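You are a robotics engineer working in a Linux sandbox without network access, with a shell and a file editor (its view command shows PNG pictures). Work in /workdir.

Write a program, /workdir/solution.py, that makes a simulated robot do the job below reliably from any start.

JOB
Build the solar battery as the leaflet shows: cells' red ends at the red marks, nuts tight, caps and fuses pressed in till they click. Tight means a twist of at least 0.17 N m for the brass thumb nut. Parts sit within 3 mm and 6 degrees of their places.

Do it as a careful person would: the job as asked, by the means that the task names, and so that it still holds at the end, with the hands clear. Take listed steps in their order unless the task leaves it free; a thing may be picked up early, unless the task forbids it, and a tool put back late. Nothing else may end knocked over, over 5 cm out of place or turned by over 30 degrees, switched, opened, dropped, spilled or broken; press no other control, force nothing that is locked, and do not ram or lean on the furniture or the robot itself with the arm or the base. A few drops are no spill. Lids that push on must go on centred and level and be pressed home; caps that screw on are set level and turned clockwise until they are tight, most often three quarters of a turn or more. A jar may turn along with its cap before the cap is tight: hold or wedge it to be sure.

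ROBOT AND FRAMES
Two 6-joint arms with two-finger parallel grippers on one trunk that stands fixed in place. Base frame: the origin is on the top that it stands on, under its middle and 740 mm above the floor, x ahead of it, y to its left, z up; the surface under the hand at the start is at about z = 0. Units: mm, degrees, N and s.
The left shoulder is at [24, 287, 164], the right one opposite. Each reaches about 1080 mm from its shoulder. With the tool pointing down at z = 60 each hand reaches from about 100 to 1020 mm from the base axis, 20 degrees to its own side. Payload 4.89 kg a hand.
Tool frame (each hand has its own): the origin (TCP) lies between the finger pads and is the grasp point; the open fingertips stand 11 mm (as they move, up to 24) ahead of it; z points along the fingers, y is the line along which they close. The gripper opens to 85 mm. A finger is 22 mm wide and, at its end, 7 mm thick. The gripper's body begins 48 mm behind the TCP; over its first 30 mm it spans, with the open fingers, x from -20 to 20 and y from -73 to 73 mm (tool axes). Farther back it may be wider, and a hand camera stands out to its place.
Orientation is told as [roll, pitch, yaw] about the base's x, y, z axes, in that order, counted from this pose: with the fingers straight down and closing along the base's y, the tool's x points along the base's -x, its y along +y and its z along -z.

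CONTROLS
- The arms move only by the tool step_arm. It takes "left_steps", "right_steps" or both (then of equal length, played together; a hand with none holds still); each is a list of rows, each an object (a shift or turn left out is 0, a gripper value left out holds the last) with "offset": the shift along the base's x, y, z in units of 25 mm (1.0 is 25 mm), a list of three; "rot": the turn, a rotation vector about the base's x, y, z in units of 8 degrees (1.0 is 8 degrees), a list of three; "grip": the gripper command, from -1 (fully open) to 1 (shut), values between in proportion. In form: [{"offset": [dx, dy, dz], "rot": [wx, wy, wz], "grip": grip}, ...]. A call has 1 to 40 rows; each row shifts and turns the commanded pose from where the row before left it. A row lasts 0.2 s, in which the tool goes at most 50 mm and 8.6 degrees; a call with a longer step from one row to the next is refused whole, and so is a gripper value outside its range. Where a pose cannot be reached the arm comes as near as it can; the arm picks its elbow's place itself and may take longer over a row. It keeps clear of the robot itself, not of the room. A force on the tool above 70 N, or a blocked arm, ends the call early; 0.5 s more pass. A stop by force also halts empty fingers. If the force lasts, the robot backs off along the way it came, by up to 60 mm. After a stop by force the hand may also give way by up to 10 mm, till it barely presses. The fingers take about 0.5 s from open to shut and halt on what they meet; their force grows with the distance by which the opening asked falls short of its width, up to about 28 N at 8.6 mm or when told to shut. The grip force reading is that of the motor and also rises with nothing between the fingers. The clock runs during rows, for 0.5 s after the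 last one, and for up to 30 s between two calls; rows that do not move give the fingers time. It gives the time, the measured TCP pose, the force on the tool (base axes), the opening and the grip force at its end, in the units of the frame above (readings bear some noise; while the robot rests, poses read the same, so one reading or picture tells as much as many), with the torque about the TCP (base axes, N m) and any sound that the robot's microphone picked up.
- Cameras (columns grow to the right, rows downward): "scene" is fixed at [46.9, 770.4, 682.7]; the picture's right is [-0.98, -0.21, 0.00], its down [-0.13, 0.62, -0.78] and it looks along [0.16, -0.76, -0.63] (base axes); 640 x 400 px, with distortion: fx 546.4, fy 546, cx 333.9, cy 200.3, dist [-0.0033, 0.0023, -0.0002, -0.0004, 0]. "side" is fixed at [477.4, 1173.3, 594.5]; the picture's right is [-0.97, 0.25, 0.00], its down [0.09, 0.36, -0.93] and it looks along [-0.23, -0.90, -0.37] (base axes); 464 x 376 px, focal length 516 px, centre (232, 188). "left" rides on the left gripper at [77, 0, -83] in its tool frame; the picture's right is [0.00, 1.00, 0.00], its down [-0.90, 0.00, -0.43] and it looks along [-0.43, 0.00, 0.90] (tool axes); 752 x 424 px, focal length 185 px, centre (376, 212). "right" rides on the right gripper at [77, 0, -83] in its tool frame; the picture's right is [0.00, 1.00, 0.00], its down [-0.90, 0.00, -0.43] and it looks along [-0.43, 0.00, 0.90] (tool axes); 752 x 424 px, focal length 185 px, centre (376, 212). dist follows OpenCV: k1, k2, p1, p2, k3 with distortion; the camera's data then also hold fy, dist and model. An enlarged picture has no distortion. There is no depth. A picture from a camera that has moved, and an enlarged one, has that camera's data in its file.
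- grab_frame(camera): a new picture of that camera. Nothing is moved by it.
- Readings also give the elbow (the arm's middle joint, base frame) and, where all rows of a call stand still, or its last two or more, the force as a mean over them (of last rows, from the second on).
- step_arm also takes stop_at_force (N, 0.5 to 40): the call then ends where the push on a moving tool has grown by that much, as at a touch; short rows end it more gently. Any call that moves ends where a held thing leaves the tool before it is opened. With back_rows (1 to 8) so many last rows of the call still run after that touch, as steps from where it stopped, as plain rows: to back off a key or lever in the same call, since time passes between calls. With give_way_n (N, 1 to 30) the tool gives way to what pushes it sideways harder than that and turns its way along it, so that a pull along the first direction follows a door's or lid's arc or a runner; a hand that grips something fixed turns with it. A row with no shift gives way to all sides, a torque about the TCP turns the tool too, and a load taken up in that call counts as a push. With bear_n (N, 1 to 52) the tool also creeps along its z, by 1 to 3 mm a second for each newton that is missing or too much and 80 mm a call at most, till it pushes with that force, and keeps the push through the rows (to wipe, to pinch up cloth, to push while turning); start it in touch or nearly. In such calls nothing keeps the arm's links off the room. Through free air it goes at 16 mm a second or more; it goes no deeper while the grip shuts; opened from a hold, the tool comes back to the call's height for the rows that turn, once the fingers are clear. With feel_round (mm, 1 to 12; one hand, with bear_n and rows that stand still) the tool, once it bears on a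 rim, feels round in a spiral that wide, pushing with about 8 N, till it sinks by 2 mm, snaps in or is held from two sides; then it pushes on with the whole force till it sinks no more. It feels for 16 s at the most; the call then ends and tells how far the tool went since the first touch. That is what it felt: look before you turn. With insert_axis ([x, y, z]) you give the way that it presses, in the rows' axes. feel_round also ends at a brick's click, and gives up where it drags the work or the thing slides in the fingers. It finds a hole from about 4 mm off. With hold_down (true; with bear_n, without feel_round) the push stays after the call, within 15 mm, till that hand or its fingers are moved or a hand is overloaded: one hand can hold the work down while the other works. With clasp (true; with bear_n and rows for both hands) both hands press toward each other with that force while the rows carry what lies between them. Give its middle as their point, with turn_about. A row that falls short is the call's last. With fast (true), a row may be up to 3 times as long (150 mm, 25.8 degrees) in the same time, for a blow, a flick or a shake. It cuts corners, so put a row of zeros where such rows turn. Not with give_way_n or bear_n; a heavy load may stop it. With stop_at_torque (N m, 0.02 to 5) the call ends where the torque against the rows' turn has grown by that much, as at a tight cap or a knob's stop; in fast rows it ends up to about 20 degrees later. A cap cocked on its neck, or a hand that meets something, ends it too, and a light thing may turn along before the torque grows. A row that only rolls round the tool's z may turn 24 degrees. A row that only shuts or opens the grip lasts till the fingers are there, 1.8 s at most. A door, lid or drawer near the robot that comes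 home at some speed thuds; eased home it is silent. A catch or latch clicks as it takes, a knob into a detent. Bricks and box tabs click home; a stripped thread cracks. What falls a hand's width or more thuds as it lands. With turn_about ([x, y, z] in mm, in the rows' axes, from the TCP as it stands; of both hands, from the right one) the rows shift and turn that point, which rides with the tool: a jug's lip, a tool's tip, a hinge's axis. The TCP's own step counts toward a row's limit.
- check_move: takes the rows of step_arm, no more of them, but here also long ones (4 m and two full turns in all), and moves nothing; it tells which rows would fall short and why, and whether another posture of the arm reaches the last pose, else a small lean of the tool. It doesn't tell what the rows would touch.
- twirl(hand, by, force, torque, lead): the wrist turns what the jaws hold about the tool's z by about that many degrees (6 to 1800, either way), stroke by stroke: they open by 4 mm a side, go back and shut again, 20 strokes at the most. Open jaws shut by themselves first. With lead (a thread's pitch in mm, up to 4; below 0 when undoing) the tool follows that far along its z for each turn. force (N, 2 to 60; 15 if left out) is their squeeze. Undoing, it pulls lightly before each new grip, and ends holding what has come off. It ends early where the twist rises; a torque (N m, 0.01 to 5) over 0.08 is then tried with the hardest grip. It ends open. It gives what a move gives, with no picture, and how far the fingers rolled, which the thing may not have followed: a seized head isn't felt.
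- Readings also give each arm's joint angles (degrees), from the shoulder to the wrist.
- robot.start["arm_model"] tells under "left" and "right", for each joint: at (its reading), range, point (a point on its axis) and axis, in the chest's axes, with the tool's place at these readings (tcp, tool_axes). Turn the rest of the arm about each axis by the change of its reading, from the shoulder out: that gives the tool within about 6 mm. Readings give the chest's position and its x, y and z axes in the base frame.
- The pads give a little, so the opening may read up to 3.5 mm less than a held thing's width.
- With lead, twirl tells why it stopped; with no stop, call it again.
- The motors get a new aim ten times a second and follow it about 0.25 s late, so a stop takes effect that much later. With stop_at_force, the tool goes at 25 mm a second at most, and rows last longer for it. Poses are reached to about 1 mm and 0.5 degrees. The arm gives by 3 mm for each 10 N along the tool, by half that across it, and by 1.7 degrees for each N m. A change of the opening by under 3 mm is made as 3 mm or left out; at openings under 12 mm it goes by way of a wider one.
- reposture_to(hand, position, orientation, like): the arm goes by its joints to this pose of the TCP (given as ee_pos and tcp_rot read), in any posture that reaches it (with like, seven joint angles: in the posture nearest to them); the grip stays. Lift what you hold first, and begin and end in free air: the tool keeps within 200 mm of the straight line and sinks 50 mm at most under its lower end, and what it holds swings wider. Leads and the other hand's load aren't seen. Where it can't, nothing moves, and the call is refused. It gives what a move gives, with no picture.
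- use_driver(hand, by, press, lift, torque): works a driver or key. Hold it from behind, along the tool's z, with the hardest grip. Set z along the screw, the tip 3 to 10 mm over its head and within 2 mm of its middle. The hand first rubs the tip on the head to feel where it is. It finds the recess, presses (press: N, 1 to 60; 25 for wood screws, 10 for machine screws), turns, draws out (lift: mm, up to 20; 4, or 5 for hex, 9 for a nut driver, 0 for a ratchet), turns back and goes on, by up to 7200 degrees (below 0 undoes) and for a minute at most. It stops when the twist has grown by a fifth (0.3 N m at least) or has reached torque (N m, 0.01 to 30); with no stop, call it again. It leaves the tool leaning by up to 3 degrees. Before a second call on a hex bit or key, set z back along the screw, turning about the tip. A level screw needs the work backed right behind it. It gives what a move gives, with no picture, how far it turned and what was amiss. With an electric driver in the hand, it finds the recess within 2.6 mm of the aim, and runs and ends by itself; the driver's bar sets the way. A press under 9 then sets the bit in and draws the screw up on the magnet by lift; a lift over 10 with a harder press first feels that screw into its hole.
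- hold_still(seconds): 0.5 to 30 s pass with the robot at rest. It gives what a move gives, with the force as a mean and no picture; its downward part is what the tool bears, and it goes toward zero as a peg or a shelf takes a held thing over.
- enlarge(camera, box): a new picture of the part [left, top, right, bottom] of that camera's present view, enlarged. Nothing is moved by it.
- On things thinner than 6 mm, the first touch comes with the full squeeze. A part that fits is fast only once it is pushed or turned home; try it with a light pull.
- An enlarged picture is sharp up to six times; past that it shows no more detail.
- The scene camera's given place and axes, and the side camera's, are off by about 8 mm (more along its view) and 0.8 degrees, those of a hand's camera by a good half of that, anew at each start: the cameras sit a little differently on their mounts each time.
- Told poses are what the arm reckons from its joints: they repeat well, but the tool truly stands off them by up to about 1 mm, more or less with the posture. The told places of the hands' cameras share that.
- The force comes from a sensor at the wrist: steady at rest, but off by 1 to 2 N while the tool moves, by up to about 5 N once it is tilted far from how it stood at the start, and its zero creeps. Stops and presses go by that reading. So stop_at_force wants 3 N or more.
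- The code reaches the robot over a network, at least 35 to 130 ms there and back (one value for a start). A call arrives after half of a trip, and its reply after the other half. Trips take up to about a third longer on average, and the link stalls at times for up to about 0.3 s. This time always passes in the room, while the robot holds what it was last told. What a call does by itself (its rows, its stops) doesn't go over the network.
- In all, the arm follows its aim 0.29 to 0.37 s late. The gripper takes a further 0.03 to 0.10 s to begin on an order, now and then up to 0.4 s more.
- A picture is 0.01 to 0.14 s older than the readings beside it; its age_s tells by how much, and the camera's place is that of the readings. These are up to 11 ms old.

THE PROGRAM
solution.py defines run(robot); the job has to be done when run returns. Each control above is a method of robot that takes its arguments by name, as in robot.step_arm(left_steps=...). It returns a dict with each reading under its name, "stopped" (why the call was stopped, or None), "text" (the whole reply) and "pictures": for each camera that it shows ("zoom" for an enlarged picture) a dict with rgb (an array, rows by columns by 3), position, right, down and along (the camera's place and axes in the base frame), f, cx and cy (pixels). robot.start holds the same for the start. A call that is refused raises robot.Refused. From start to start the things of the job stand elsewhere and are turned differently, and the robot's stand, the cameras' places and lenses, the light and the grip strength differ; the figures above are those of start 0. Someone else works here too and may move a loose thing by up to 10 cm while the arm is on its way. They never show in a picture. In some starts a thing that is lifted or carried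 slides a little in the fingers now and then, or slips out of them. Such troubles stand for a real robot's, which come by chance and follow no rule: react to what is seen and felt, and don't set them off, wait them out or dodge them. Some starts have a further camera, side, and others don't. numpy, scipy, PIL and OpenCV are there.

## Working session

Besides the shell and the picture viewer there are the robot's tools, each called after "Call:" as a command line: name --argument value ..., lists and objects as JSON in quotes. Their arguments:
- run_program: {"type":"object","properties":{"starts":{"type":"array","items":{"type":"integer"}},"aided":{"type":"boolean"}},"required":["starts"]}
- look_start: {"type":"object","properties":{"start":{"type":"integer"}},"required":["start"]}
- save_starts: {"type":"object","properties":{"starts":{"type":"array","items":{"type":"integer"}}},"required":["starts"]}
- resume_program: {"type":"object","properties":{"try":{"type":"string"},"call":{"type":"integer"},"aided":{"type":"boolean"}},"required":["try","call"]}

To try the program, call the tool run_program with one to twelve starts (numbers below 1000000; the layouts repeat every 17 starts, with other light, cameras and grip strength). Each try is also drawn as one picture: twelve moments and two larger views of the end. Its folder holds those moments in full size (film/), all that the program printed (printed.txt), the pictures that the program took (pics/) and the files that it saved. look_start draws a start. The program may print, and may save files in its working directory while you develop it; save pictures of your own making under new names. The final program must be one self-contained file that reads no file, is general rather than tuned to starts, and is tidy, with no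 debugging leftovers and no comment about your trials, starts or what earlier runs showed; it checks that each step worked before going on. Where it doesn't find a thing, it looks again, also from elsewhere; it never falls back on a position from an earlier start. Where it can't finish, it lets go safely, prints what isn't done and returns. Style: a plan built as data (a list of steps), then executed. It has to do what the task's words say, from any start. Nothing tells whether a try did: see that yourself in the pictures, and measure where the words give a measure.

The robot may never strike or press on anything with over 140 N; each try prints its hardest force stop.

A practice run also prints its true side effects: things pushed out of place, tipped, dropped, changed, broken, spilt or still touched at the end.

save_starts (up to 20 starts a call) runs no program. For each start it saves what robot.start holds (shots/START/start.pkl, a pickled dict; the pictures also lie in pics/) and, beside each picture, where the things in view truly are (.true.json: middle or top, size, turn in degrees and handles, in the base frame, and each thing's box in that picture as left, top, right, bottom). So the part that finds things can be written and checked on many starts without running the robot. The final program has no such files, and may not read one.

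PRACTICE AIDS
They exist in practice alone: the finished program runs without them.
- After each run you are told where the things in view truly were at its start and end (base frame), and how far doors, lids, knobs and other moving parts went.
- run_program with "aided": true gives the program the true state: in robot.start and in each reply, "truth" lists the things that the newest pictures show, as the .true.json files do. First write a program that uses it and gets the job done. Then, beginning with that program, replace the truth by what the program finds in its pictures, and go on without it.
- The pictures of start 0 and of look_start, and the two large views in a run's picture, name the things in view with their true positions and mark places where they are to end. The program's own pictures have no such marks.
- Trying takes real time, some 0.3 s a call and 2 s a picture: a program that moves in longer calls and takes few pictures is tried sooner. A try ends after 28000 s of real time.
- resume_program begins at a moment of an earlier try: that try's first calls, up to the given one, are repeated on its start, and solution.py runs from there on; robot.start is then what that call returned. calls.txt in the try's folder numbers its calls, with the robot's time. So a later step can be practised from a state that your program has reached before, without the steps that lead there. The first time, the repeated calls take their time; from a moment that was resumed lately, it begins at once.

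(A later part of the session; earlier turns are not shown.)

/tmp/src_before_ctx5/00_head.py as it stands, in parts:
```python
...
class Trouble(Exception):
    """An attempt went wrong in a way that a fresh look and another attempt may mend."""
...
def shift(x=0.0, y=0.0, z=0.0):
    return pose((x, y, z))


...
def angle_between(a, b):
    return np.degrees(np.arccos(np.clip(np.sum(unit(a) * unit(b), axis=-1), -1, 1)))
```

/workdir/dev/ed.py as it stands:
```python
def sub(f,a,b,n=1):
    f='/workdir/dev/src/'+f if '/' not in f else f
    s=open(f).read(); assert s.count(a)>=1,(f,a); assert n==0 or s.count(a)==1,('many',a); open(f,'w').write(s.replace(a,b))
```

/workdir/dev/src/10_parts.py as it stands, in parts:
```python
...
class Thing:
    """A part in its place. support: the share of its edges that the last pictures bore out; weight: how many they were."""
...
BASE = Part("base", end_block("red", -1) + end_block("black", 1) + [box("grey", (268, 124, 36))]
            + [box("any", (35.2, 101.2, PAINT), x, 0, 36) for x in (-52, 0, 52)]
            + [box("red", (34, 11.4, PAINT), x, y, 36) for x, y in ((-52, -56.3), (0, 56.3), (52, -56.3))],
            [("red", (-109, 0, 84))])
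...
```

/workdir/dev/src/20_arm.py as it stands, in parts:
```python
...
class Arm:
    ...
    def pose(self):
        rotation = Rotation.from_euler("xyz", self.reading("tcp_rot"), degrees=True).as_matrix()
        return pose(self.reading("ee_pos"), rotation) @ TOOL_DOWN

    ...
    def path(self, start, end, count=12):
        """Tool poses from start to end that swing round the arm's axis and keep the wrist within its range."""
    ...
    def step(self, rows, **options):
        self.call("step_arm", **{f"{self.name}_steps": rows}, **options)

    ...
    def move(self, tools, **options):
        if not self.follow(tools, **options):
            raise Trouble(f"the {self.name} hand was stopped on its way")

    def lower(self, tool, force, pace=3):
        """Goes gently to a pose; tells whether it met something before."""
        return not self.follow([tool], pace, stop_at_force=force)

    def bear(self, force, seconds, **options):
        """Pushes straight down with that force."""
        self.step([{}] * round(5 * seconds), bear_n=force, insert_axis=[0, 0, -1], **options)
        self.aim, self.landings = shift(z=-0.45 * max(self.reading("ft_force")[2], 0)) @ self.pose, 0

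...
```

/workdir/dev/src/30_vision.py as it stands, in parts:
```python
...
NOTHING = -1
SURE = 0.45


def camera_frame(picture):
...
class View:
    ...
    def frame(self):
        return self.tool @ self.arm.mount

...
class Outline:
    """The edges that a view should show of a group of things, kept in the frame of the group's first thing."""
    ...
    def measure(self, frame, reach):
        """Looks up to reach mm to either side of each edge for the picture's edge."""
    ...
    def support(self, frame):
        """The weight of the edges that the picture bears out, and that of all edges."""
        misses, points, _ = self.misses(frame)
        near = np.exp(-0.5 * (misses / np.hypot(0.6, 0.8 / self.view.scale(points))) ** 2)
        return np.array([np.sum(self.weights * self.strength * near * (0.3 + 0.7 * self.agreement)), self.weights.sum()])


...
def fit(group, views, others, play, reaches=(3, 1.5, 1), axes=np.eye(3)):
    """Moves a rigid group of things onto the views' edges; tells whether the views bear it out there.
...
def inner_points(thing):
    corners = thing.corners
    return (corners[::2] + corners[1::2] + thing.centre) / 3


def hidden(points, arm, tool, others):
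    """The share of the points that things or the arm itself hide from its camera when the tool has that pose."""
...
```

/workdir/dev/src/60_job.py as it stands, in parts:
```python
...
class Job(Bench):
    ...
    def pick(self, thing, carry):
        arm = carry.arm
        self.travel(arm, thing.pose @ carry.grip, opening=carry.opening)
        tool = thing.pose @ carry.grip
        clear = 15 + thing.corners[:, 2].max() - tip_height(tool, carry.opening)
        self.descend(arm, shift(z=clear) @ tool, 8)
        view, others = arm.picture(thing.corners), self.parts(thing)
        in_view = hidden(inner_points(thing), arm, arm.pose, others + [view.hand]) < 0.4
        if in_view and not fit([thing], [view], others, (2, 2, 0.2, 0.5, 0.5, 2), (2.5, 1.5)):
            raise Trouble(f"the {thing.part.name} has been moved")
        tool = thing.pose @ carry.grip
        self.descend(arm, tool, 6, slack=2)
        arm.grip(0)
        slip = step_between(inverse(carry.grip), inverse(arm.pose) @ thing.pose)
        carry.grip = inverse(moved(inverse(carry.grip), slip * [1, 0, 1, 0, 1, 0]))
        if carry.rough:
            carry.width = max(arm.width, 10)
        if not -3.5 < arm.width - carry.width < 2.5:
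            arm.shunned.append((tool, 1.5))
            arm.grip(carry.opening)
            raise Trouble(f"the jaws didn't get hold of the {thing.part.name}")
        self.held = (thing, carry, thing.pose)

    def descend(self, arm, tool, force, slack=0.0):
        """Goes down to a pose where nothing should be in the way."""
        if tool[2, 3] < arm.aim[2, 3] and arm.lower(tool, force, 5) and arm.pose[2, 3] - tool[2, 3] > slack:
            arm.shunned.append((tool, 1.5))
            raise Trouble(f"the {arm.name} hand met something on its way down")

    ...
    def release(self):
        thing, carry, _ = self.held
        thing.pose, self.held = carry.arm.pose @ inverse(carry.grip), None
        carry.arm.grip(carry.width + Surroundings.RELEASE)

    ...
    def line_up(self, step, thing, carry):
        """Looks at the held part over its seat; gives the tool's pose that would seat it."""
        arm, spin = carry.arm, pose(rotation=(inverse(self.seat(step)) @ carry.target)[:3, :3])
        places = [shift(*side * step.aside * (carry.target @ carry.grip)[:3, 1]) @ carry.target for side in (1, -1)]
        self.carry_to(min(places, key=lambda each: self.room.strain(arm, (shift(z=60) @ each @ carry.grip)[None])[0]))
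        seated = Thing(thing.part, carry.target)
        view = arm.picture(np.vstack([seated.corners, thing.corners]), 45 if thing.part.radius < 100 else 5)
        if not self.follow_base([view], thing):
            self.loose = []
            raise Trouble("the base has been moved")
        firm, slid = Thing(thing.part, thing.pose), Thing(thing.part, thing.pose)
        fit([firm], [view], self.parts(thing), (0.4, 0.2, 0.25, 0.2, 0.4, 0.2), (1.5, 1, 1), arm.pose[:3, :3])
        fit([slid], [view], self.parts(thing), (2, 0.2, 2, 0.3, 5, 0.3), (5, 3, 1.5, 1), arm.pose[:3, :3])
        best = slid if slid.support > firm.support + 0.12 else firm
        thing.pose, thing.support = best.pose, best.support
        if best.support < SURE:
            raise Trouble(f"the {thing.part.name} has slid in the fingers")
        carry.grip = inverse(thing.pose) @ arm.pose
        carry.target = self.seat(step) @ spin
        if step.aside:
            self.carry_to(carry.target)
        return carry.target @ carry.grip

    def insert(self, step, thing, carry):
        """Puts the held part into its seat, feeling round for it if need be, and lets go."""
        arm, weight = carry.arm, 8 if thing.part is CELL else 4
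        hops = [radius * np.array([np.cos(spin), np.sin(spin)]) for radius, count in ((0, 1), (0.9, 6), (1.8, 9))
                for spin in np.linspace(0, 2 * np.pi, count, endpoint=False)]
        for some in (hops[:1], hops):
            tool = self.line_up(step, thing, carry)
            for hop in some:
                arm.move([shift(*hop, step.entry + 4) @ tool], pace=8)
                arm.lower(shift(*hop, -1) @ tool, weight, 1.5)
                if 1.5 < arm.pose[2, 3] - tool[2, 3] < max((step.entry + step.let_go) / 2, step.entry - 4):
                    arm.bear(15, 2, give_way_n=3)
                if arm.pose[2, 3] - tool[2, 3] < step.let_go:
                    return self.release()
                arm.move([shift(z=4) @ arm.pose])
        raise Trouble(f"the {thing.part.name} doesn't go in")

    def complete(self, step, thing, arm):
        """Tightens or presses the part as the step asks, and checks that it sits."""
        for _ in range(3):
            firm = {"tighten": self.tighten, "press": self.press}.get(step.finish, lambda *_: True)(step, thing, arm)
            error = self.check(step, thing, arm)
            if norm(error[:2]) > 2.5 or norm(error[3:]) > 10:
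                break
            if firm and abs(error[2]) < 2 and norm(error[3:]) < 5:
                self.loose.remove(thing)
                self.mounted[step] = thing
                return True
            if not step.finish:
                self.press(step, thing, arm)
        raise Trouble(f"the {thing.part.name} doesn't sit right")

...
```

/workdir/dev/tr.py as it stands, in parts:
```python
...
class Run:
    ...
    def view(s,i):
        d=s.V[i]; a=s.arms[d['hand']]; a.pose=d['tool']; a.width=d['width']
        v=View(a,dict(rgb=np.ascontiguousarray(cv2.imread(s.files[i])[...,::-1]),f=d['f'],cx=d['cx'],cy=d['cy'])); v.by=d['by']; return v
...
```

```bash
cd /workdir/dev; python3 tr.py 022_start109 93,103,97,111 2 0.9; cp ../view/m.png ../view/a.png; python3 tr.py 022_start107 152,153 2 1.0; sed -n '/^\[c785/,/^\[c850/p' ../runs/022_start107/trace.txt | cut -c1-170 | sed -n '4,24p'
```

```text
[c788 v151]      l step_ 24  [457.1,163.6,168.3] [0.2,44.5,-0.6] F [-0.8,-5.3,-2.] w 28.90
[c789 v152]   line_up base [0.,-0.1,-0.1,-0.,0.,0.] 0.69 inhand [0.3,-0.,0.1,-0.,0.,0.] 0.68 tool [457.4,163.6,110.2]
[c790 v152]      l step_ 6  [457.2,163.5,125.7] [0.2,44.4,-0.6] F [-0.3,-4.8,-1.8] w 28.90
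[c791 v152]      l step_ 12 {'stop_at_force': 4} [456.8,163.8,121.1] [0.2,44.4,-0.6] F [0.2,-5.2,-2.4] w 28.90 stopped in row 6 (left hand): FORCE; the commanded pose now
[c792 v152]      l step_ 1  [457.2,163.7,125.5] [0.2,44.4,-0.6] F [-0.3,-5.,-2.8] w 28.90
[c793 v152]      l step_ 3  [456.7,163.7,168.] [0.3,44.4,-0.6] F [-0.6,-5.1,-2.6] w 28.90
[c795 v152]      l step_ 12  [456.8,163.8,168.] [-0.4,44.3,-0.6] F [-0.7,-5.1,-2.8] w 28.90
[c796 v153]   line_up base [-0.1,0.1,-0.1,0.,0.,-0.1] 0.69 inhand [-0.2,-0.1,-0.1,-0.,-0.6,-0.] 0.59 tool [457.5,163.6,109.9]
[c797 v153]      l step_ 6  [456.9,163.9,126.3] [-0.4,44.4,-1.1] F [-0.4,-4.9,-1.7] w 28.90
[c798 v153]      l step_ 12 {'stop_at_force': 4} [457.1,163.8,121.] [-0.4,44.5,-1.] F [-0.2,-5.,-2.8] w 28.90 stopped in row 6 (left hand): FORCE; the commanded pose now 
[c799 v153]      l step_ 1  [457.,163.8,125.] [-0.4,44.5,-1.1] F [-0.4,-5.,-2.3] w 28.90
[c800 v153]      l step_ 1  [458.2,163.1,126.2] [0.2,45.2,-0.6] F [-0.5,-5.1,-2.5] w 28.90
[c801 v153]      l step_ 12 {'stop_at_force': 4} [458.4,163.,120.8] [0.2,45.2,-0.6] F [-1.1,-5.2,-3.1] w 28.90 stopped in row 7 (left hand): FORCE; the commanded pose now
[c802 v153]      l step_ 1  [458.6,163.2,125.5] [0.2,45.2,-0.6] F [-0.5,-5.4,-2.6] w 28.90
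[c803 v153]      l step_ 1  [457.9,164.7,126.7] [0.4,44.7,-0.5] F [-0.5,-4.9,-2.4] w 28.90
[c804 v153]      l step_ 12 {'stop_at_force': 4} [458.3,164.6,121.8] [0.3,44.7,-0.5] F [-0.3,-6.4,-2.8] w 28.90 stopped in row 6 (left hand): FORCE; the commanded pose no
[c805 v153]      l step_ 1  [458.1,164.6,125.9] [0.4,44.7,-0.5] F [-0.6,-5.2,-2.5] w 28.90
[c806 v153]      l step_ 1  [456.4,164.1,125.7] [0.4,44.7,-0.5] F [-0.2,-5.3,-2.3] w 28.90
[c807 v153]      l step_ 12 {'stop_at_force': 4} [456.7,164.5,124.1] [0.1,44.8,-0.7] F [-0.4,-5.3,-1.6] w 28.90 stopped in row 5 (left hand): FORCE; the commanded pose no
[c808 v153]      l step_ 1  [456.5,164.3,128.] [0.1,44.8,-0.7] F [-0.6,-5.2,-2.3] w 28.90
[c809 v153]      l step_ 1  [456.7,163.5,126.1] [0.,44.8,-0.7] F [-0.6,-4.8,-2.1] w 28.90
```

View /workdir/view/a.png

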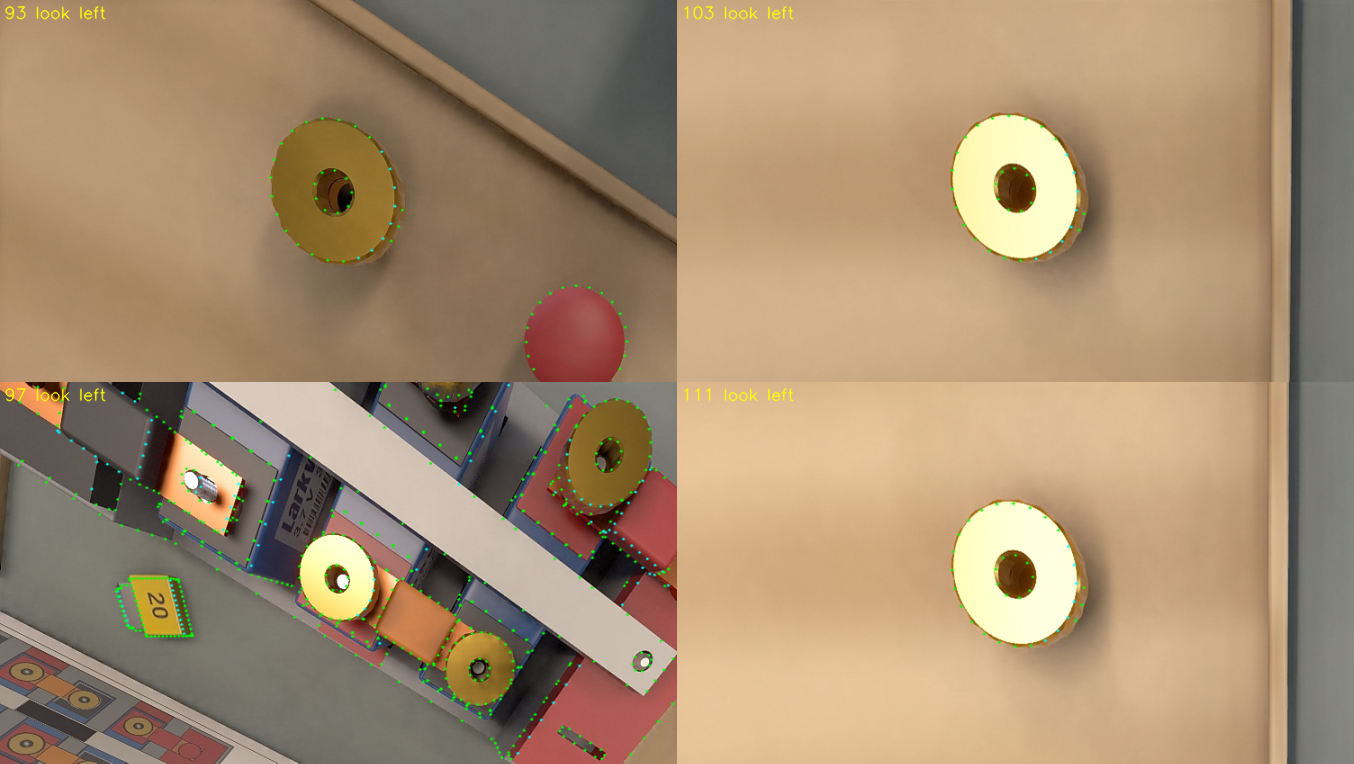

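View /workdir/view/m.png

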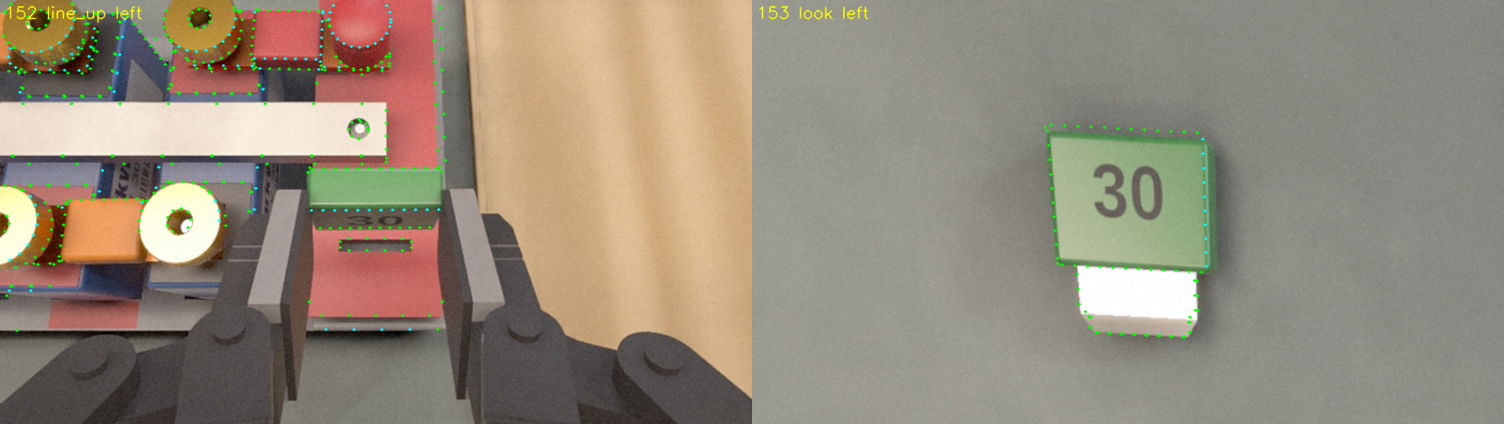

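```bash
cd /workdir/dev; for r in '/^\[c711/,/^\[c772/p' '/^\[c789/,/^\[c850/p' '/^\[c867/,/^\[c928/p'; do sed -n "$r" ../runs/022_start107/trace.txt | grep "stop_at_force': 4" | sed 's/.*4} \(\[[^]]*\]\).*/\1/' | tr '\n' ' '; echo; done;  sed -n '/^\[c648/,/^\[c743/p' ../runs/022_start105/trace.txt | grep "stop_at_force': 4\|bear" | sed 's/.*} \(\[[^]]*\]\).*/\1/' | tr '\n' ' '; python3 tr.py 022_start109 92,102 2 1.0; cp ../view/m.png ../view/a.png; python3 tr.py 022_start107 150,151 2 1.0
```

```text
[457.5,163.5,125.1] [455.9,163.7,124.8] [456.8,164.1,124.8] [456.8,163.9,125.1] [456.2,164.7,124.9] [455.6,163.6,124.7] [456.,162.5,125.] [456.9,162.9,124.9] [458.,163.3,124.7] [457.6,165.3,125.1] [456.9,165.,124.9] [454.8,164.4,122.5] [455.3,164.6,122.4] [454.3,163.4,122.] [455.5,162.,122.7] [456.6,162.1,122.6] [458.,162.5,124.8] [188.1,98.8,29.1] 
[456.8,163.8,121.1] [457.1,163.8,121.] [458.4,163.,120.8] [458.3,164.6,121.8] [456.7,164.5,124.1] [456.9,163.5,120.9] [457.2,162.5,121.4] [457.6,162.6,121.] [459.2,164.2,121.2] [459.1,164.2,120.9] [458.2,164.9,122.1] [456.4,165.5,124.1] [455.7,164.2,123.8] [456.3,163.1,124.1] [456.4,161.2,124.] [457.3,162.4,121.2] [459.3,162.3,123.8] [188.2,97.2,27.9] 
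[458.5,163.3,120.8] [458.8,163.3,120.5] [459.1,163.3,120.7] [459.6,164.5,120.7] [458.3,164.1,120.6] [457.1,164.,120.7] [458.2,162.4,120.9] [459.2,162.5,120.7] [460.7,164.,120.8] [460.3,164.1,121.] [458.5,165.4,123.9] [457.6,165.3,123.4] [456.8,164.1,123.5] [457.3,162.5,123.8] [457.6,162.1,123.6] [459.5,162.1,121.3] [459.6,162.1,121.] [189.5,97.9,29.3] 
[277.2,66.4,123.] [276.9,67.3,122.8] [277.9,66.7,123.3] [277.9,67.4,123.] [276.9,67.7,122.7] [276.3,66.6,122.6] [276.5,66.,122.7] [277.8,66.4,123.1] [278.1,66.4,123.5] [278.6,67.3,123.2] [278.,69.4,122.7] [276.1,67.5,125.8] [276.,67.9,125.6] [275.6,66.8,125.7] [276.5,64.9,125.8] [276.8,64.7,125.7] [279.,65.6,125.5] [467.6,-199.7,28.8] [258.3,27.9,117.7] [258.4,28.,114.1] [268.7,49.7,128.8] 
```

View /workdir/view/a.png

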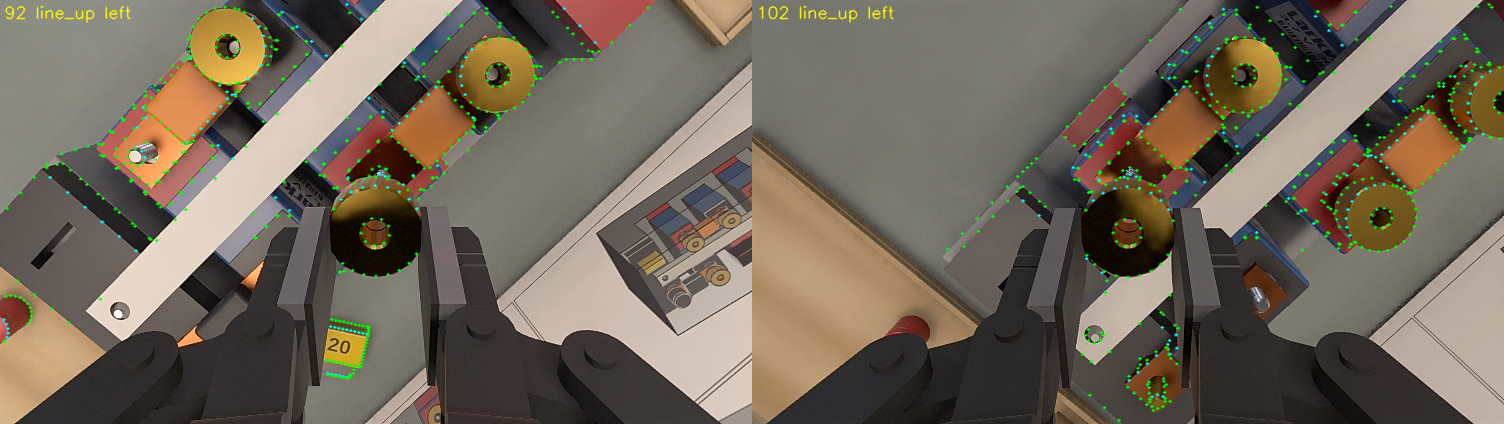

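View /workdir/view/m.png

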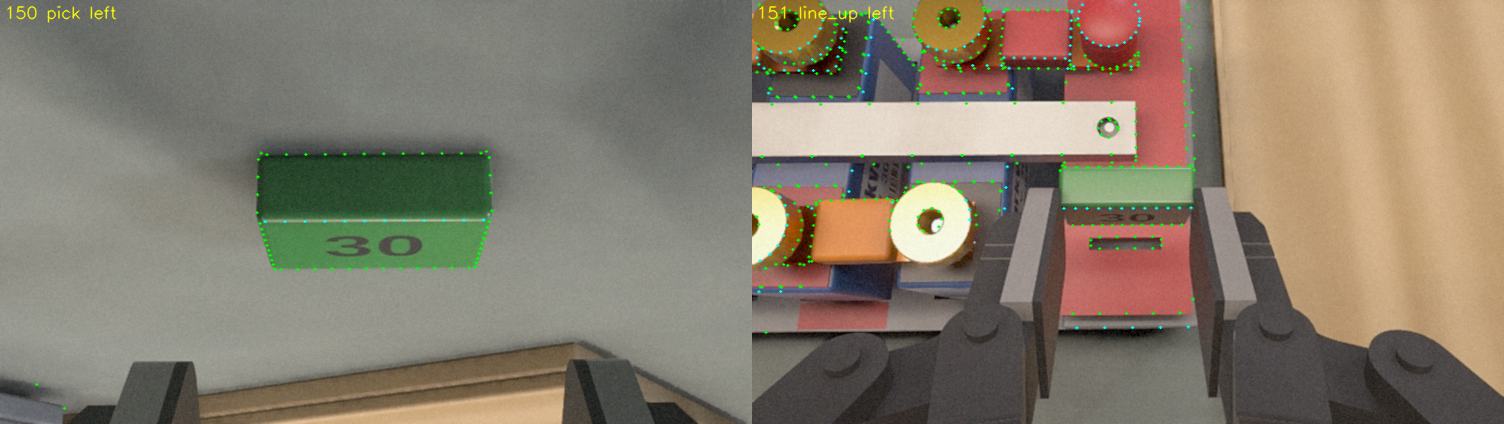

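```bash
cd /workdir/dev; python3 - <<'E'
from tr import *
for s in (101,102,105,107,109,113,116):
    R=Run(f'022_start{s}'); out=[]
    for n,w in R.E:
        if n in('survey','line_up','check') and w['base'] is not None:
            b=w['base']; h=R.V[w['nviews']-1]['hand'][0]
            out.append(f"{h.upper() if n=='check' else h}{b[2,3]:.1f}/{angle_between(b[:3,2],Z):.1f}")
    print(s,' '.join(out[:46]))
E
python3 ins.py 022_start101 022_start102 022_start105 022_start113 | cut -c1-200 | head -90
```

```text
101 l0.0/0.0 l-0.0/0.1 L-0.1/0.0 l-0.3/0.1 L-0.2/0.1 l-0.2/0.1 L0.1/0.2 r0.0/0.2 R-0.4/0.2 l-0.3/0.1 L-0.1/0.1 l-0.4/0.0 L0.1/0.1 l0.1/0.1 L-0.3/0.2 l-0.4/0.2 L-0.2/0.2 l-0.4/0.1 L-0.4/0.3 r-0.2/0.2 R0.3/0.2 l-0.0/0.3 L-0.1/0.3 l-0.3/0.3 L-0.4/0.3 l-0.6/0.2 l-0.6/0.2 L-0.6/0.5 r-0.4/0.3 R-1.1/0.4 r-0.5/0.4 r-0.3/0.4 R0.3/0.5 r0.1/0.4 R-0.2/0.2 r-0.0/0.3 R0.4/0.5 r-0.2/0.5 R-0.4/0.3 r-0.3/0.3 R-0.3/0.3
102 l0.1/0.0 l-0.2/0.1 L-0.0/0.2 l-0.2/0.0 L-0.1/0.2 l-0.1/0.3 L-0.2/0.3 r0.0/0.2 R0.4/0.1 l-0.1/0.3 L-0.3/0.1 l-0.5/0.2 L-0.6/0.1 r-0.3/0.1 R0.2/0.1 l0.0/0.1 L-0.1/0.2 l-0.3/0.1 r-0.3/0.1 R0.8/0.2 r0.7/0.4 R0.3/0.1 r0.3/0.1 R0.2/0.2 l0.1/0.1 l0.1/0.1 L-0.3/0.1 l-0.3/0.1 L-0.1/0.1 l-0.1/0.1 L-0.5/0.1 r-0.5/0.1 R0.1/0.1 r-0.1/0.1 R0.2/0.2 l-0.3/0.1 L-0.5/0.3 r0.1/0.3 r0.3/0.2 R0.1/0.2 r0.1/0.2 R0.1/0.2
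105 l-0.0/0.1 l0.1/0.1 L-0.2/0.1 l-0.3/0.0 L-0.5/0.1 l-0.3/0.0 L-0.4/0.1 r-0.2/0.1 R0.3/0.0 l0.2/0.1 l0.1/0.1 L-0.4/0.1 l-0.3/0.2 L-0.2/0.2 l-0.4/0.2 L-0.2/0.3 l-0.3/0.2 L-0.1/0.2 r-0.2/0.1 R-0.1/0.3 l0.1/0.1 L-0.5/0.4 l-0.6/0.2 L-0.1/0.0 l-0.0/0.1 L-0.2/0.3 L-0.3/0.1 r0.1/0.1 R-0.3/0.3 r-0.2/0.3 R-0.1/0.5 r-0.1/0.2 R-0.9/0.6 r-0.6/0.5 R0.5/0.6 r0.2/0.4 R-1.1/0.7 r-0.4/0.4 r0.2/0.3 r-0.2/0.4 R-0.2/0.6 r-0.1/0.5 R-0.1/0.5
107 l-0.1/0.1 l-0.4/0.2 L-0.1/0.2 l-0.3/0.1 L-0.2/0.3 l-0.2/0.3 L-0.3/0.3 r-0.1/0.2 R0.5/0.1 l-0.3/0.2 L-0.7/0.2 l-0.6/0.1 L-0.6/0.1 r-0.4/0.1 R-0.1/0.3 l-0.3/0.2 L-0.4/0.2 l-0.4/0.2 L-0.4/0.2 L-0.4/0.1 l-0.4/0.1 L-0.2/0.0 l-0.4/0.2 L-0.4/0.2 l-0.4/0.2 L-0.6/0.5 l-0.5/0.3 L-0.7/0.3 r-0.5/0.3 r-0.4/0.3 r-0.5/0.3 R0.5/0.3 r0.3/0.4 R1.4/0.7 l0.6/0.4 L-0.1/0.6 l-0.3/0.5 l-0.4/0.5 l-0.5/0.4 l-0.6/0.4 l-0.7/0.4 l-0.7/0.4 l-0.8/0.4 l-0.8/0.4 l-0.9/0.4 l-0.8/0.4
109 l-0.0/0.1 l-0.0/0.1 L0.2/0.1 l0.0/0.1 L0.1/0.2 l0.1/0.2 L-0.0/0.2 l-0.0/0.2 L-0.5/0.2 l-0.3/0.3 L-0.5/0.1 l-0.6/0.1 L-0.5/0.2 l-0.5/0.2 L-0.0/0.2 l-0.3/0.2 L-0.8/0.4 l-0.4/0.2 l-0.5/0.3 L-0.4/0.4 l-0.4/0.4 L-0.3/0.7 L-0.6/0.6 l-0.2/0.6 L0.0/0.4 l0.1/0.3 l-0.1/0.3 L-0.3/0.4 l-0.2/0.4 l-0.3/0.3 l-0.2/0.4 l-0.1/0.3 l-0.2/0.3 l-0.1/0.4 l-0.1/0.3 l-0.1/0.4 l-0.1/0.4 L-0.4/0.5 l-0.4/0.5 l-0.5/0.5 l-0.6/0.5 l-0.5/0.5 l-0.1/0.4 L-0.6/0.5 l-0.8/0.5 L-0.2/0.4
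113 l0.0/0.1 l0.1/0.0 L-0.3/0.1 l-0.3/0.1 L0.1/0.3 l0.0/0.3 L0.2/0.2 r0.3/0.2 R0.4/0.3 r0.1/0.2 R-0.1/0.2 l-0.2/0.2 L-0.3/0.1 l-0.5/0.1 L-0.2/0.1 l-0.4/0.1 L0.3/0.2 r0.1/0.2 R-0.2/0.2 l-0.3/0.2 l-0.5/0.2 l-0.6/0.2 L0.0/0.8 l0.0/0.6 L-0.1/0.5 r0.2/0.4 r0.3/0.4 R-0.1/0.1 l-0.2/0.1 L-0.1/0.3 l-0.1/0.3 l-0.2/0.3 L-0.0/0.3 r-0.2/0.1 R0.3/0.2 r0.4/0.2 R-0.1/0.4 r-0.1/0.2 R0.1/0.1 r-0.4/0.3 r-0.4/0.4 R-0.5/0.3 r-0.6/0.3 R-0.6/0.3
116 l-0.0/0.1 l-0.2/0.1 L-0.4/0.1 l-0.6/0.1 L-0.4/0.1 l-0.4/0.1 L-0.1/0.1 l-0.2/0.1 L-0.5/0.1 l-0.9/0.2 L-0.8/0.1 l-0.7/0.0 L-0.5/0.1 l-0.4/0.0 L-0.0/0.1 l-0.1/0.1 L-0.7/0.1 l-0.6/0.2 L-0.6/0.2 L-0.4/0.2 l-0.5/0.1 L-0.3/0.2 l-0.3/0.2 L-0.5/0.2 L-0.2/0.2 l-0.3/0.3 L-0.7/0.3
022_start101
  first cell: |ih(0.3,0.4,-0.2) -0.1 chk[-0.4,-0.2,-0.3,0.,-0.,-0.] 0.70
  middle cell: |ih(0.1,-0.2,-0.1) -0.1 chk[-0.4,-0.6,-0.2,0.,-0.,0.2] 0.63
  last cell: |ih(0.1,-0.2,-0.1) 0.4 chk[-0.2,-0.6,0.,0.,-0.,0.3] 0.68
  clamp bar: |ih(0.1,-0.,0.3) -0.1 chk[0.3,-0.3,0.1,-0.,0.,0.3] 0.94
  red busbar: |ih(0.3,0.,-0.1) 0.3* chk[-0.2,-0.7,-0.,-0.,-0.,-0.1] 0.88
  first orange busbar: |ih(-0.,-0.1,0.2) 0.0 chk[0.1,0.6,0.2,-0.,0.,-0.5] 0.71
  second orange busbar: |ih(0.1,-0.1,-0.) -0.1 chk[-0.2,-0.2,0.3,0.,-0.,-0.2] 0.80
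  black busbar: |ih(-0.5,-0.1,-0.1) 1.1* chk[0.1,-0.4,0.7,0.,0.,-0.1] 0.68
  nut 1: |ih(0.5,-0.,-0.3) 5.9* B5.8 5.2 T127.4 T124.8 T124.5! chk[-0.3,0.1,-0.1,0.,-0.,0.] 0.74
  nut 2: |ih(-0.,-0.2,-0.1) 5.9* B5.8 5.1 T127.2 T123.6 T122.6! chk[0.3,-0.3,-0.5,0.,0.,0.] 0.76
  nut 3: |ih(0.3,-0.,-0.1) 5.7* B5.3 8.4 T127.8 T125.9 T125.2! chk[0.5,-0.2,0.1,0.,0.,-0.] 0.70
  nut 4: |ih(0.3,0.1,0.1) 5.9* B5.8 4.9 T127.5 T124.5 T123.4! chk[0.4,0.4,0.4,-0.,0.,0.] 0.81
  nut 5: |ih(-0.6,0.,0.3) 9.3* |ih(-0.2,0.2,0.2) 9.4* 9.3* 9.4* 9.4* 9.1* 9.3* 8.3* B5.3 9.4 T127.2 T124.2 T123.6! chk[-0.1,0.1,0.4,0.,0.,-0.] 0.80
  nut 6: |ih(0.3,0.,0.1) 6.0* B5.5 4.3 T127.4 T124.2 T123.2! chk[0.,0.3,0.6,-0.,0.,0.] 0.76
  red cap: |ih(-0.1,-0.,-0.) 9.9* |ih(0.,0.,-0.) 1.5* 15.7* B14.0snap chk[0.4,-0.1,-0.3,-0.,0.,-0.] 0.75
  black cap: |ih(0.,0.,0.1) 1.6* B1.4 13.4* B12.1snap chk[0.2,-0.2,0.2,-0.,0.,-0.] 0.81
  green fuse: |ih(0.2,0.,-0.1) 8.6* B4.0 18.7* B14.6snap chk[1.,0.4,-0.3,-0.,0.,-0.5] 0.68
  yellow fuse: |ih(-0.2,-1.5,-9.) 9.5* B4.6 23.7* B21.6snap chk[0.,0.,0.4,-0.,-0.,-0.7] 0.84
  guard: |ih(-0.6,-0.1,0.) -0.4 chk[-0.2,-0.3,0.1,0.,0.,0.1] 0.87
022_start102
  first cell: |ih(0.4,-0.,0.2) -0.1 chk[-0.6,-0.3,-0.2,0.,-0.,-0.1] 0.65
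  middle cell: |ih(-0.3,-0.,-0.1) 0.2 chk[0.2,-0.3,0.,0.,0.,0.3] 0.70
  last cell: |ih(-0.3,0.1,-0.1) -0.1 chk[-0.3,-0.6,-0.,0.,-0.,-0.2] 0.69
  clamp bar: |ih(-0.1,-0.2,0.1) 0.8* chk[0.3,0.3,0.2,-0.,0.,-0.2] 0.91
  red busbar: |ih(0.4,-0.1,-0.2) -0.3* chk[-0.4,0.8,0.1,-0.,-0.,0.3] 0.78
  first orange busbar: |ih(0.1,-0.,-0.) 0.5* chk[-0.3,-0.1,0.2,-0.,-0.,-0.2] 0.83
  second orange busbar: |ih(0.,-0.4,-0.3) 0.0 chk[0.2,-0.4,0.5,0.,-0.,0.5] 0.78
  black busbar: |ih(-0.1,-0.,-0.2) -0.2 chk[0.3,-0.2,0.4,-0.,0.,-0.2] 0.81
  nut 1: |ih(-0.2,-0.1,-0.2) 5.6* B2.1 4.3 T123.9 T124.9 T123.8! chk[1.2,-0.,0.1,-0.,0.,0.] 0.77
  nut 2: |ih(0.2,-0.1,-0.2) 6.0* B5.9 4.6 T128.3 T126.9 T126.8! chk[0.2,0.2,0.2,0.,0.,-0.] 0.77
  nut 3: |ih(0.1,0.1,0.1) 6.6* B6.5 8.9 T129.5 T128.1 T126.8! chk[-0.2,0.5,-0.2,0.,-0.,0.] 0.71
  nut 4: |ih(0.1,-0.,-0.3) 9.8* |ih(-0.,-0.,-0.2) 9.1* 9.7* 6.7* B6.6 5.7 T129.7 T125.6 T124.8! chk[-0.5,-0.5,-0.3,0.,-0.,-0.] 0.82
  nut 5: |ih(-0.1,-0.1,-0.3) 6.5* B6.4 6.4 T129.2 T126.6 T125.9! chk[0.2,-0.1,0.2,0.,-0.,0.] 0.75
  nut 6: |ih(-0.,-0.,-0.2) 5.7* B5.3 4.5 T127.2 T124.8 T124.0! chk[0.2,0.5,-0.2,-0.,-0.,0.] 0.77
  red cap: |ih(-0.3,0.,-0.2) 2.0* B1.6 15.9* B14.3snap chk[0.1,0.,0.5,0.,0.,-0.] 0.80
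  black cap: |ih(0.1,-0.,0.) 0.5* 14.2* B13.0snap chk[-0.3,0.1,0.4,-0.,-0.,-0.] 0.67
  green fuse: |ih(0.4,0.2,-0.3) 8.5* B1.2snap chk[0.1,-0.2,-0.4,0.,-0.,0.2] 0.73
  yellow fuse: |ih(-0.,-0.1,-0.) 12.2* |ih(0.,-0.1,-0.) 11.7* 11.9* 11.9* 11.8* 12.1* 11.7* 11.8* 11.8* 12.2* 12.1* 11.5* 9.3* B4.5 25.2* B20.8snap chk[-0.3,0.4,-0.,0.,0.,-0.4] 0.82
  guard: |ih(-0.1,-0.4,0.2) 0.4* chk[1.,-0.8,-1.,-0.,0.,-0.1] 0.79
022_start105
  first cell: |ih(-0.2,0.1,-0.1) -0.6 chk[-0.,-0.,-0.3,-0.,0.,-0.1] 0.70
  middle cell: |ih(0.1,-0.1,0.) -0.4 chk[-0.4,0.3,-0.3,-0.,-0.,0.1] 0.74
  last cell: |ih(0.3,-0.1,0.) -0.2* chk[0.3,-0.1,-0.3,0.,0.,-0.3] 0.75
  clamp bar: |ih(-0.2,-0.2,0.3) 1.0* chk[0.4,0.1,0.2,-0.,-0.,0.1] 0.88
  red busbar: |ih(-0.3,-0.,0.3) 12.4* |ih(-0.,-0.,-0.1) 0.3* chk[0.6,-0.1,0.2,-0.,-0.,-0.] 0.66
  first orange busbar: |ih(-0.,0.,-0.1) 0.1 chk[0.7,-0.3,-0.1,0.,0.,-0.] 0.66
  second orange busbar: |ih(0.2,0.1,-0.) -0.1 chk[0.7,-0.1,-0.2,0.,0.,0.] 0.67
  black busbar: |ih(-0.1,-0.1,0.1) 0.3* chk[0.5,0.2,0.3,0.,0.,0.1] 0.68
  nut 1: |ih(-0.1,0.,-0.3) 6.2* B5.3 7.9 T126.7 T124.4 T123.9! chk[0.,-0.4,0.,0.,0.,0.] 0.66
  nut 2: |ih(-1.3,-0.6,-0.1) 4.9* B4.6 9.7 T126.6 T124.8 T123.9! chk[0.1,0.4,-0.2,-0.,-0.,0.] 0.67
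  nut 3: |ih(0.1,-0.1,-0.3) 8.3* B5.2 4.5 T127.3 T123.6 T123.1! chk[0.5,0.1,0.2,-0.,0.,0.] 0.77
  nut 4: |ih(0.,-0.1,0.) 5.2* B3.4 2.0 T125.3 T122.9 chk[-0.1,0.2,0.3,0.,-0.,-0.] 0.53 -0.9 T125.2! chk[0.1,0.4,-0.2,0.,-0.,0.] 0.70
  nut 5: |ih(0.3,0.1,0.1) 6.1* B5.8 5.3 T126.8 T125.2 T124.2! chk[0.1,-0.1,-0.4,0.,0.,-0.] 0.64
  nut 6: |ih(0.1,-0.1,-0.4) 6.8* B5.6 5.7 T126.6 T124.1 T123.8! chk[0.1,-0.5,0.2,0.,0.,0.] 0.60
  red cap: |ih(0.2,0.2,-0.1) 0.8* 15.5* B14.1snap chk[0.4,-0.2,-0.2,0.,0.,0.] 0.78
  black cap: |ih(-0.1,0.1,0.1) 2.8* B2.4 18.8* B17.0snap chk[0.6,0.4,0.5,-0.,0.,-0.] 0.77
  green fuse: |ih(0.,-0.1,0.) 5.5* B-1.2snap chk[0.7,0.2,0.,1.8,0.9,-0.3] 0.78
  yellow fuse: |ih(1.1,0.3,-0.5) 14.1* |ih(-0.,0.1,-0.1) 13.0* 13.5* 13.2* 12.9* 12.8* 12.9* 13.3* 13.7* 13.4* 12.9* 16.0* 15.8* 15.9* 16.0* 15.9* 15.7* !the yellow fuse doesn't go in -68.5 -81.0*
  yellow fuse: |ih(-0.2,-0.,0.2) 8.4* B4.8 24.5* B19.5snap chk[0.8,0.3,-0.7,-0.,0.,0.3] 0.84
  guard: |ih(-0.3,-0.,0.2) -0.9 chk[-0.6,0.2,-1.1,0.,0.,0.1] 0.76
022_start113
  first cell: |ih(-0.2,0.,-0.2) -0.2 chk[0.6,0.1,0.,0.,-0.,0.3] 0.68
  middle cell: |ih(-0.,-0.1,0.1) -0.1 chk[-0.4,-0.2,-0.1,0.,-0.,0.2] 0.68
  last cell: |ih(-0.4,-0.1,-0.1) 0.6 chk[0.4,0.1,0.4,0.,0.,-0.2] 0.67
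  clamp bar: |ih(-0.1,-0.2,0.1) 0.3 chk[0.8,-0.,-0.,-0.,0.,-0.] 0.92
  red busbar: |ih(-0.,-0.1,-0.1) -0.3* chk[0.1,-0.,0.3,0.,-0.,0.2] 0.81
  first orange busbar: |ih(-0.1,-0.1,0.1) 0.3 chk[-0.,0.3,0.5,0.,-0.,-0.] 0.82
  second orange busbar: |ih(-0.2,-0.1,-0.1) 0.4 chk[0.4,-0.3,0.2,0.,-0.,-0.] 0.80
  black busbar: |ih(-0.,-0.,-0.1) 0.6* chk[0.1,-0.5,0.6,-0.,-0.,0.3] 0.65
  nut 1: |ih(0.3,0.,0.) 6.1* B6.0 4.5 T127.7 T124.8 T124.5! chk[-0.6,0.6,0.3,-0.,-0.,-0.] 0.76
  nut 2: |ih(0.2,-0.,-0.3) 10.2* !the thumb nut has slid in the fingers -72.1 -84.3*
  nut 2: |ih(0.3,0.,0.) 6.7* B6.4 6.4 T127.5 T124.8 T124.5! chk[-0.4,-0.3,-0.7,0.,-0.,-0.] 0.80
  nut 3: |ih(-0.,-0.2,-0.3) 6.6* B6.5 6.0 T127.9 T124.3 T123.8! chk[0.6,0.3,0.4,-0.,-0.,0.] 0.82
  nut 4: |ih(0.3,-0.,-0.1) 8.7* |ih(0.4,0.1,0.1) 6.2* B5.7 4.4 T127.7 T125.4 T124.3! chk[0.8,-0.6,-0.2,0.,0.,0.] 0.67
  nut 5: |ih(0.,-0.1,-0.2) 7.1* B5.4 3.4 T127.4 T124.4 T123.6! chk[-0.,-0.4,0.,0.,0.,0.] 0.74
  nut 6: |ih(-0.4,0.,-0.1) 10.6* |ih(-0.,0.1,-0.1) 10.4* 10.8* 10.6* 10.5* 10.6* 10.5* 10.6* 10.3* 10.5* 10.5* 10.8* 10.6* 10.3* 9.4* 6.6* B6.3 11.2 T130.2 T127.7 T128.1! chk[0.4,-0.5,-0.2,0.,0.,-0.] 
  red cap: |ih(0.1,0.2,0.) 1.2* 16.3* B14.8snap chk[0.,0.,-0.3,-0.,-0.,0.] 0.79
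  black cap: |ih(-0.2,-0.,0.2) 1.5* 15.7* B14.2snap chk[0.5,0.,0.1,0.,0.,0.] 0.72
  green fuse: |ih(-0.4,-0.6,-1.6) 7.9* B3.7 17.8* B13.2snap chk[0.,0.8,-1.,-0.,0.,-0.8] 0.63
  yellow fuse: |ih(0.2,-0.,0.1) 11.9* |ih(0.3,-0.1,0.4) 11.9* 12.1* 11.9* 11.8* 7.7* B0.8snap chk[-0.4,0.5,0.7,0.,-0.,0.5] 0.78
  guard: |ih(-0.2,-0.3,-0.) 0.2* chk[-0.3,-1.1,-1.,-0.,0.,0.1] 0.84
```

```bash
cd /workdir/dev; python3 - <<'E'
from ed import sub
# in-hand threshold, camera-axes pick fit, relative bear criterion
sub('30_vision.py','SURE = 0.45\n','SURE = 0.45\nLIKELY = 0.27\n')
sub('60_job.py','''        if best.support < SURE:
            raise Trouble(f"the {thing.part.name} has slid in the fingers")''','''        if best.support < LIKELY:
            raise Trouble(f"the {thing.part.name} has slid in the fingers")''')
sub('60_job.py','''        if in_view and not fit([thing], [view], others, (2, 2, 0.2, 0.5, 0.5, 2), (2.5, 1.5)):
''','''        fit([thing] * in_view or [Thing(thing.part, thing.pose)], [view], others, (2, 2, 0.2, 0.5, 0.5, 2), (2.5, 1.5), view.frame[:3, :3])
''')
s=open('src/60_job.py').read()
i=s.index('        in_view = hidden('); k=s.index('        tool = thing.pose @ carry.grip\n        self.descend(arm, tool, 6')
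s=s[:i]+'''        if hidden(inner_points(thing), arm, arm.pose, others + [view.hand]) < 0.4:
            if not fit([thing], [view], others, (2, 2, 0.2, 0.5, 0.5, 2), (2.5, 1.5), view.frame[:3, :3]):
                raise Trouble(f"the {thing.part.name} has been moved")
'''+s[k:]
i=s.index('        for some in (hops[:1], hops):'); k=s.index('    def complete(')
s=s[:i]+'''        rim = 0
        for some in (hops[:1], hops + hops[:1]):
            tool = self.line_up(step, thing, carry)
            for hop in some:
                arm.move([shift(*hop, step.entry + 4) @ tool], pace=8)
                arm.lower(shift(*hop, -1) @ tool, weight, 1.5)
                height = arm.pose[2, 3] - tool[2, 3]
                rim = min(max(rim, height), step.entry + 4)
                if 1.5 < height < max((step.entry + step.let_go) / 2, step.entry - 4, rim - 2.5):
                    arm.bear(15, 2, give_way_n=3)
                if arm.pose[2, 3] - tool[2, 3] < step.let_go:
                    return self.release()
                arm.move([shift(z=4) @ arm.pose])
        raise Trouble(f"the {thing.part.name} doesn't go in")

'''+s[k:]
open('src/60_job.py','w').write(s)
E
cat > t31.py <<'E'
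from tr import *
import solution_src
E
cat dv.py | head -20; python3 - <<'E'
import sys; sys.path.insert(0,'/workdir/dev')
from tr import *
for s in (101,102,103,105,107,109,113,116):
    R=Run(f'022_start{s}')
    for h in('right','left'):
        idx=[i for i,v in enumerate(R.V) if v['by']=='calibrate' and v['hand']==h]
        w=next(w for n,w in R.E if n=='calibrate' and w['nviews']>idx[-1]); b=Thing(BASE,w['base']); o=[]
        for i in idx:
            v=R.view(i); ol=Outline(v,[b],[]); ol.measure(b.pose,1.2); q=ol.support(b.pose); o.append(f'{q[0]/q[1]:.2f}({q[1]:.0f})')
        print(s,h,*o)
E
```

```text
"""offline helpers: load logs as Views, overlays"""
import pickle,sys,glob,time,numpy as np,cv2
sys.path.insert(0,'/workdir/dev')
from mont import mont,gam
for f in sorted(glob.glob('/workdir/dev/src/*.py')): exec(compile(open(f).read(),f,'exec'))
class FakeArm: pass
def load(path):
    L=pickle.load(open(path,'rb')); arms={}; V=[]
    for z in L:
        h=z['hand']; r=z['read']; T=pose(r[h+'_ee_pos'],Rotation.from_euler('xyz',r[h+'_tcp_rot'],degrees=True).as_matrix())@TOOL_DOWN
        if h not in arms: a=arms[h]=FakeArm(); a.name=h; a.mount=inverse(T)@camera_frame(z); a.table_colour=np.float32([90,95,90])
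        a=arms[h]; a.pose=T; a.width=r[h+'_gripper_width']; v=View(a,z); v.tag=z.get('tag'); v.truth=z.get('truth') or []; V.append(v)
    for h,a in arms.items(): a.table_colour=table_colour([v.rgb for v in V if v.arm is a])
    return V,arms
def draw(v,things,k=1,crop=None,others=None,group=False):
    im=gam(v.rgb); pts=[]
    for t in ([things] if group else [[t] for t in things]):
        o=Outline(v,t,[x for x in (others or things) if x not in t])
        if len(o.points): pts+=[(u,w) for u,w in zip(v.project(apply(t[0].pose,o.points)),o.weights)]
    off=np.zeros(2)
101 right 0.80(356) 0.80(370) 0.86(326) 0.83(376) 0.81(393) 0.88(343)
101 left 0.89(340) 0.83(389) 0.79(358) 0.87(331) 0.82(377) 0.81(396)
102 right 0.81(386) 0.81(356) 0.87(310) 0.83(341) 0.79(347) 0.86(343)
102 left 0.87(345) 0.81(332) 0.85(397) 0.86(332) 0.82(346) 0.83(360)
103 right 0.85(350) 0.74(334)
103 left 0.49(331) 0.72(107) 0.09(269) 0.31(260) 0.73(31) 0.19(305)
105 right 0.80(352) 0.81(329) 0.88(269) 0.84(328) 0.80(329) 0.75(333)
105 left 0.78(334) 0.79(330) 0.77(352) 0.89(276) 0.82(329) 0.79(330)
107 right 0.84(375) 0.83(351) 0.84(326) 0.85(374) 0.80(364) 0.85(334)
107 left 0.85(343) 0.77(354) 0.78(361) 0.86(330) 0.79(353) 0.83(386)
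109 right 0.82(366) 0.87(336) 0.87(330) 0.86(332) 0.80(343) 0.89(334)
109 left 0.82(343) 0.79(360) 0.84(378) 0.86(325) 0.78(368) 0.83(385)
113 right 0.85(359) 0.84(339) 0.86(328) 0.82(376) 0.84(347) 0.87(329)
113 left 0.86(343) 0.80(372) 0.79(370) 0.85(330) 0.79(370) 0.80(393)
116 right 0.84(348) 0.81(352) 0.88(330) 0.80(367) 0.83(363) 0.84(332)
116 left 0.82(329) 0.81(360) 0.83(361) 0.87(333) 0.79(353) 0.81(397)
```

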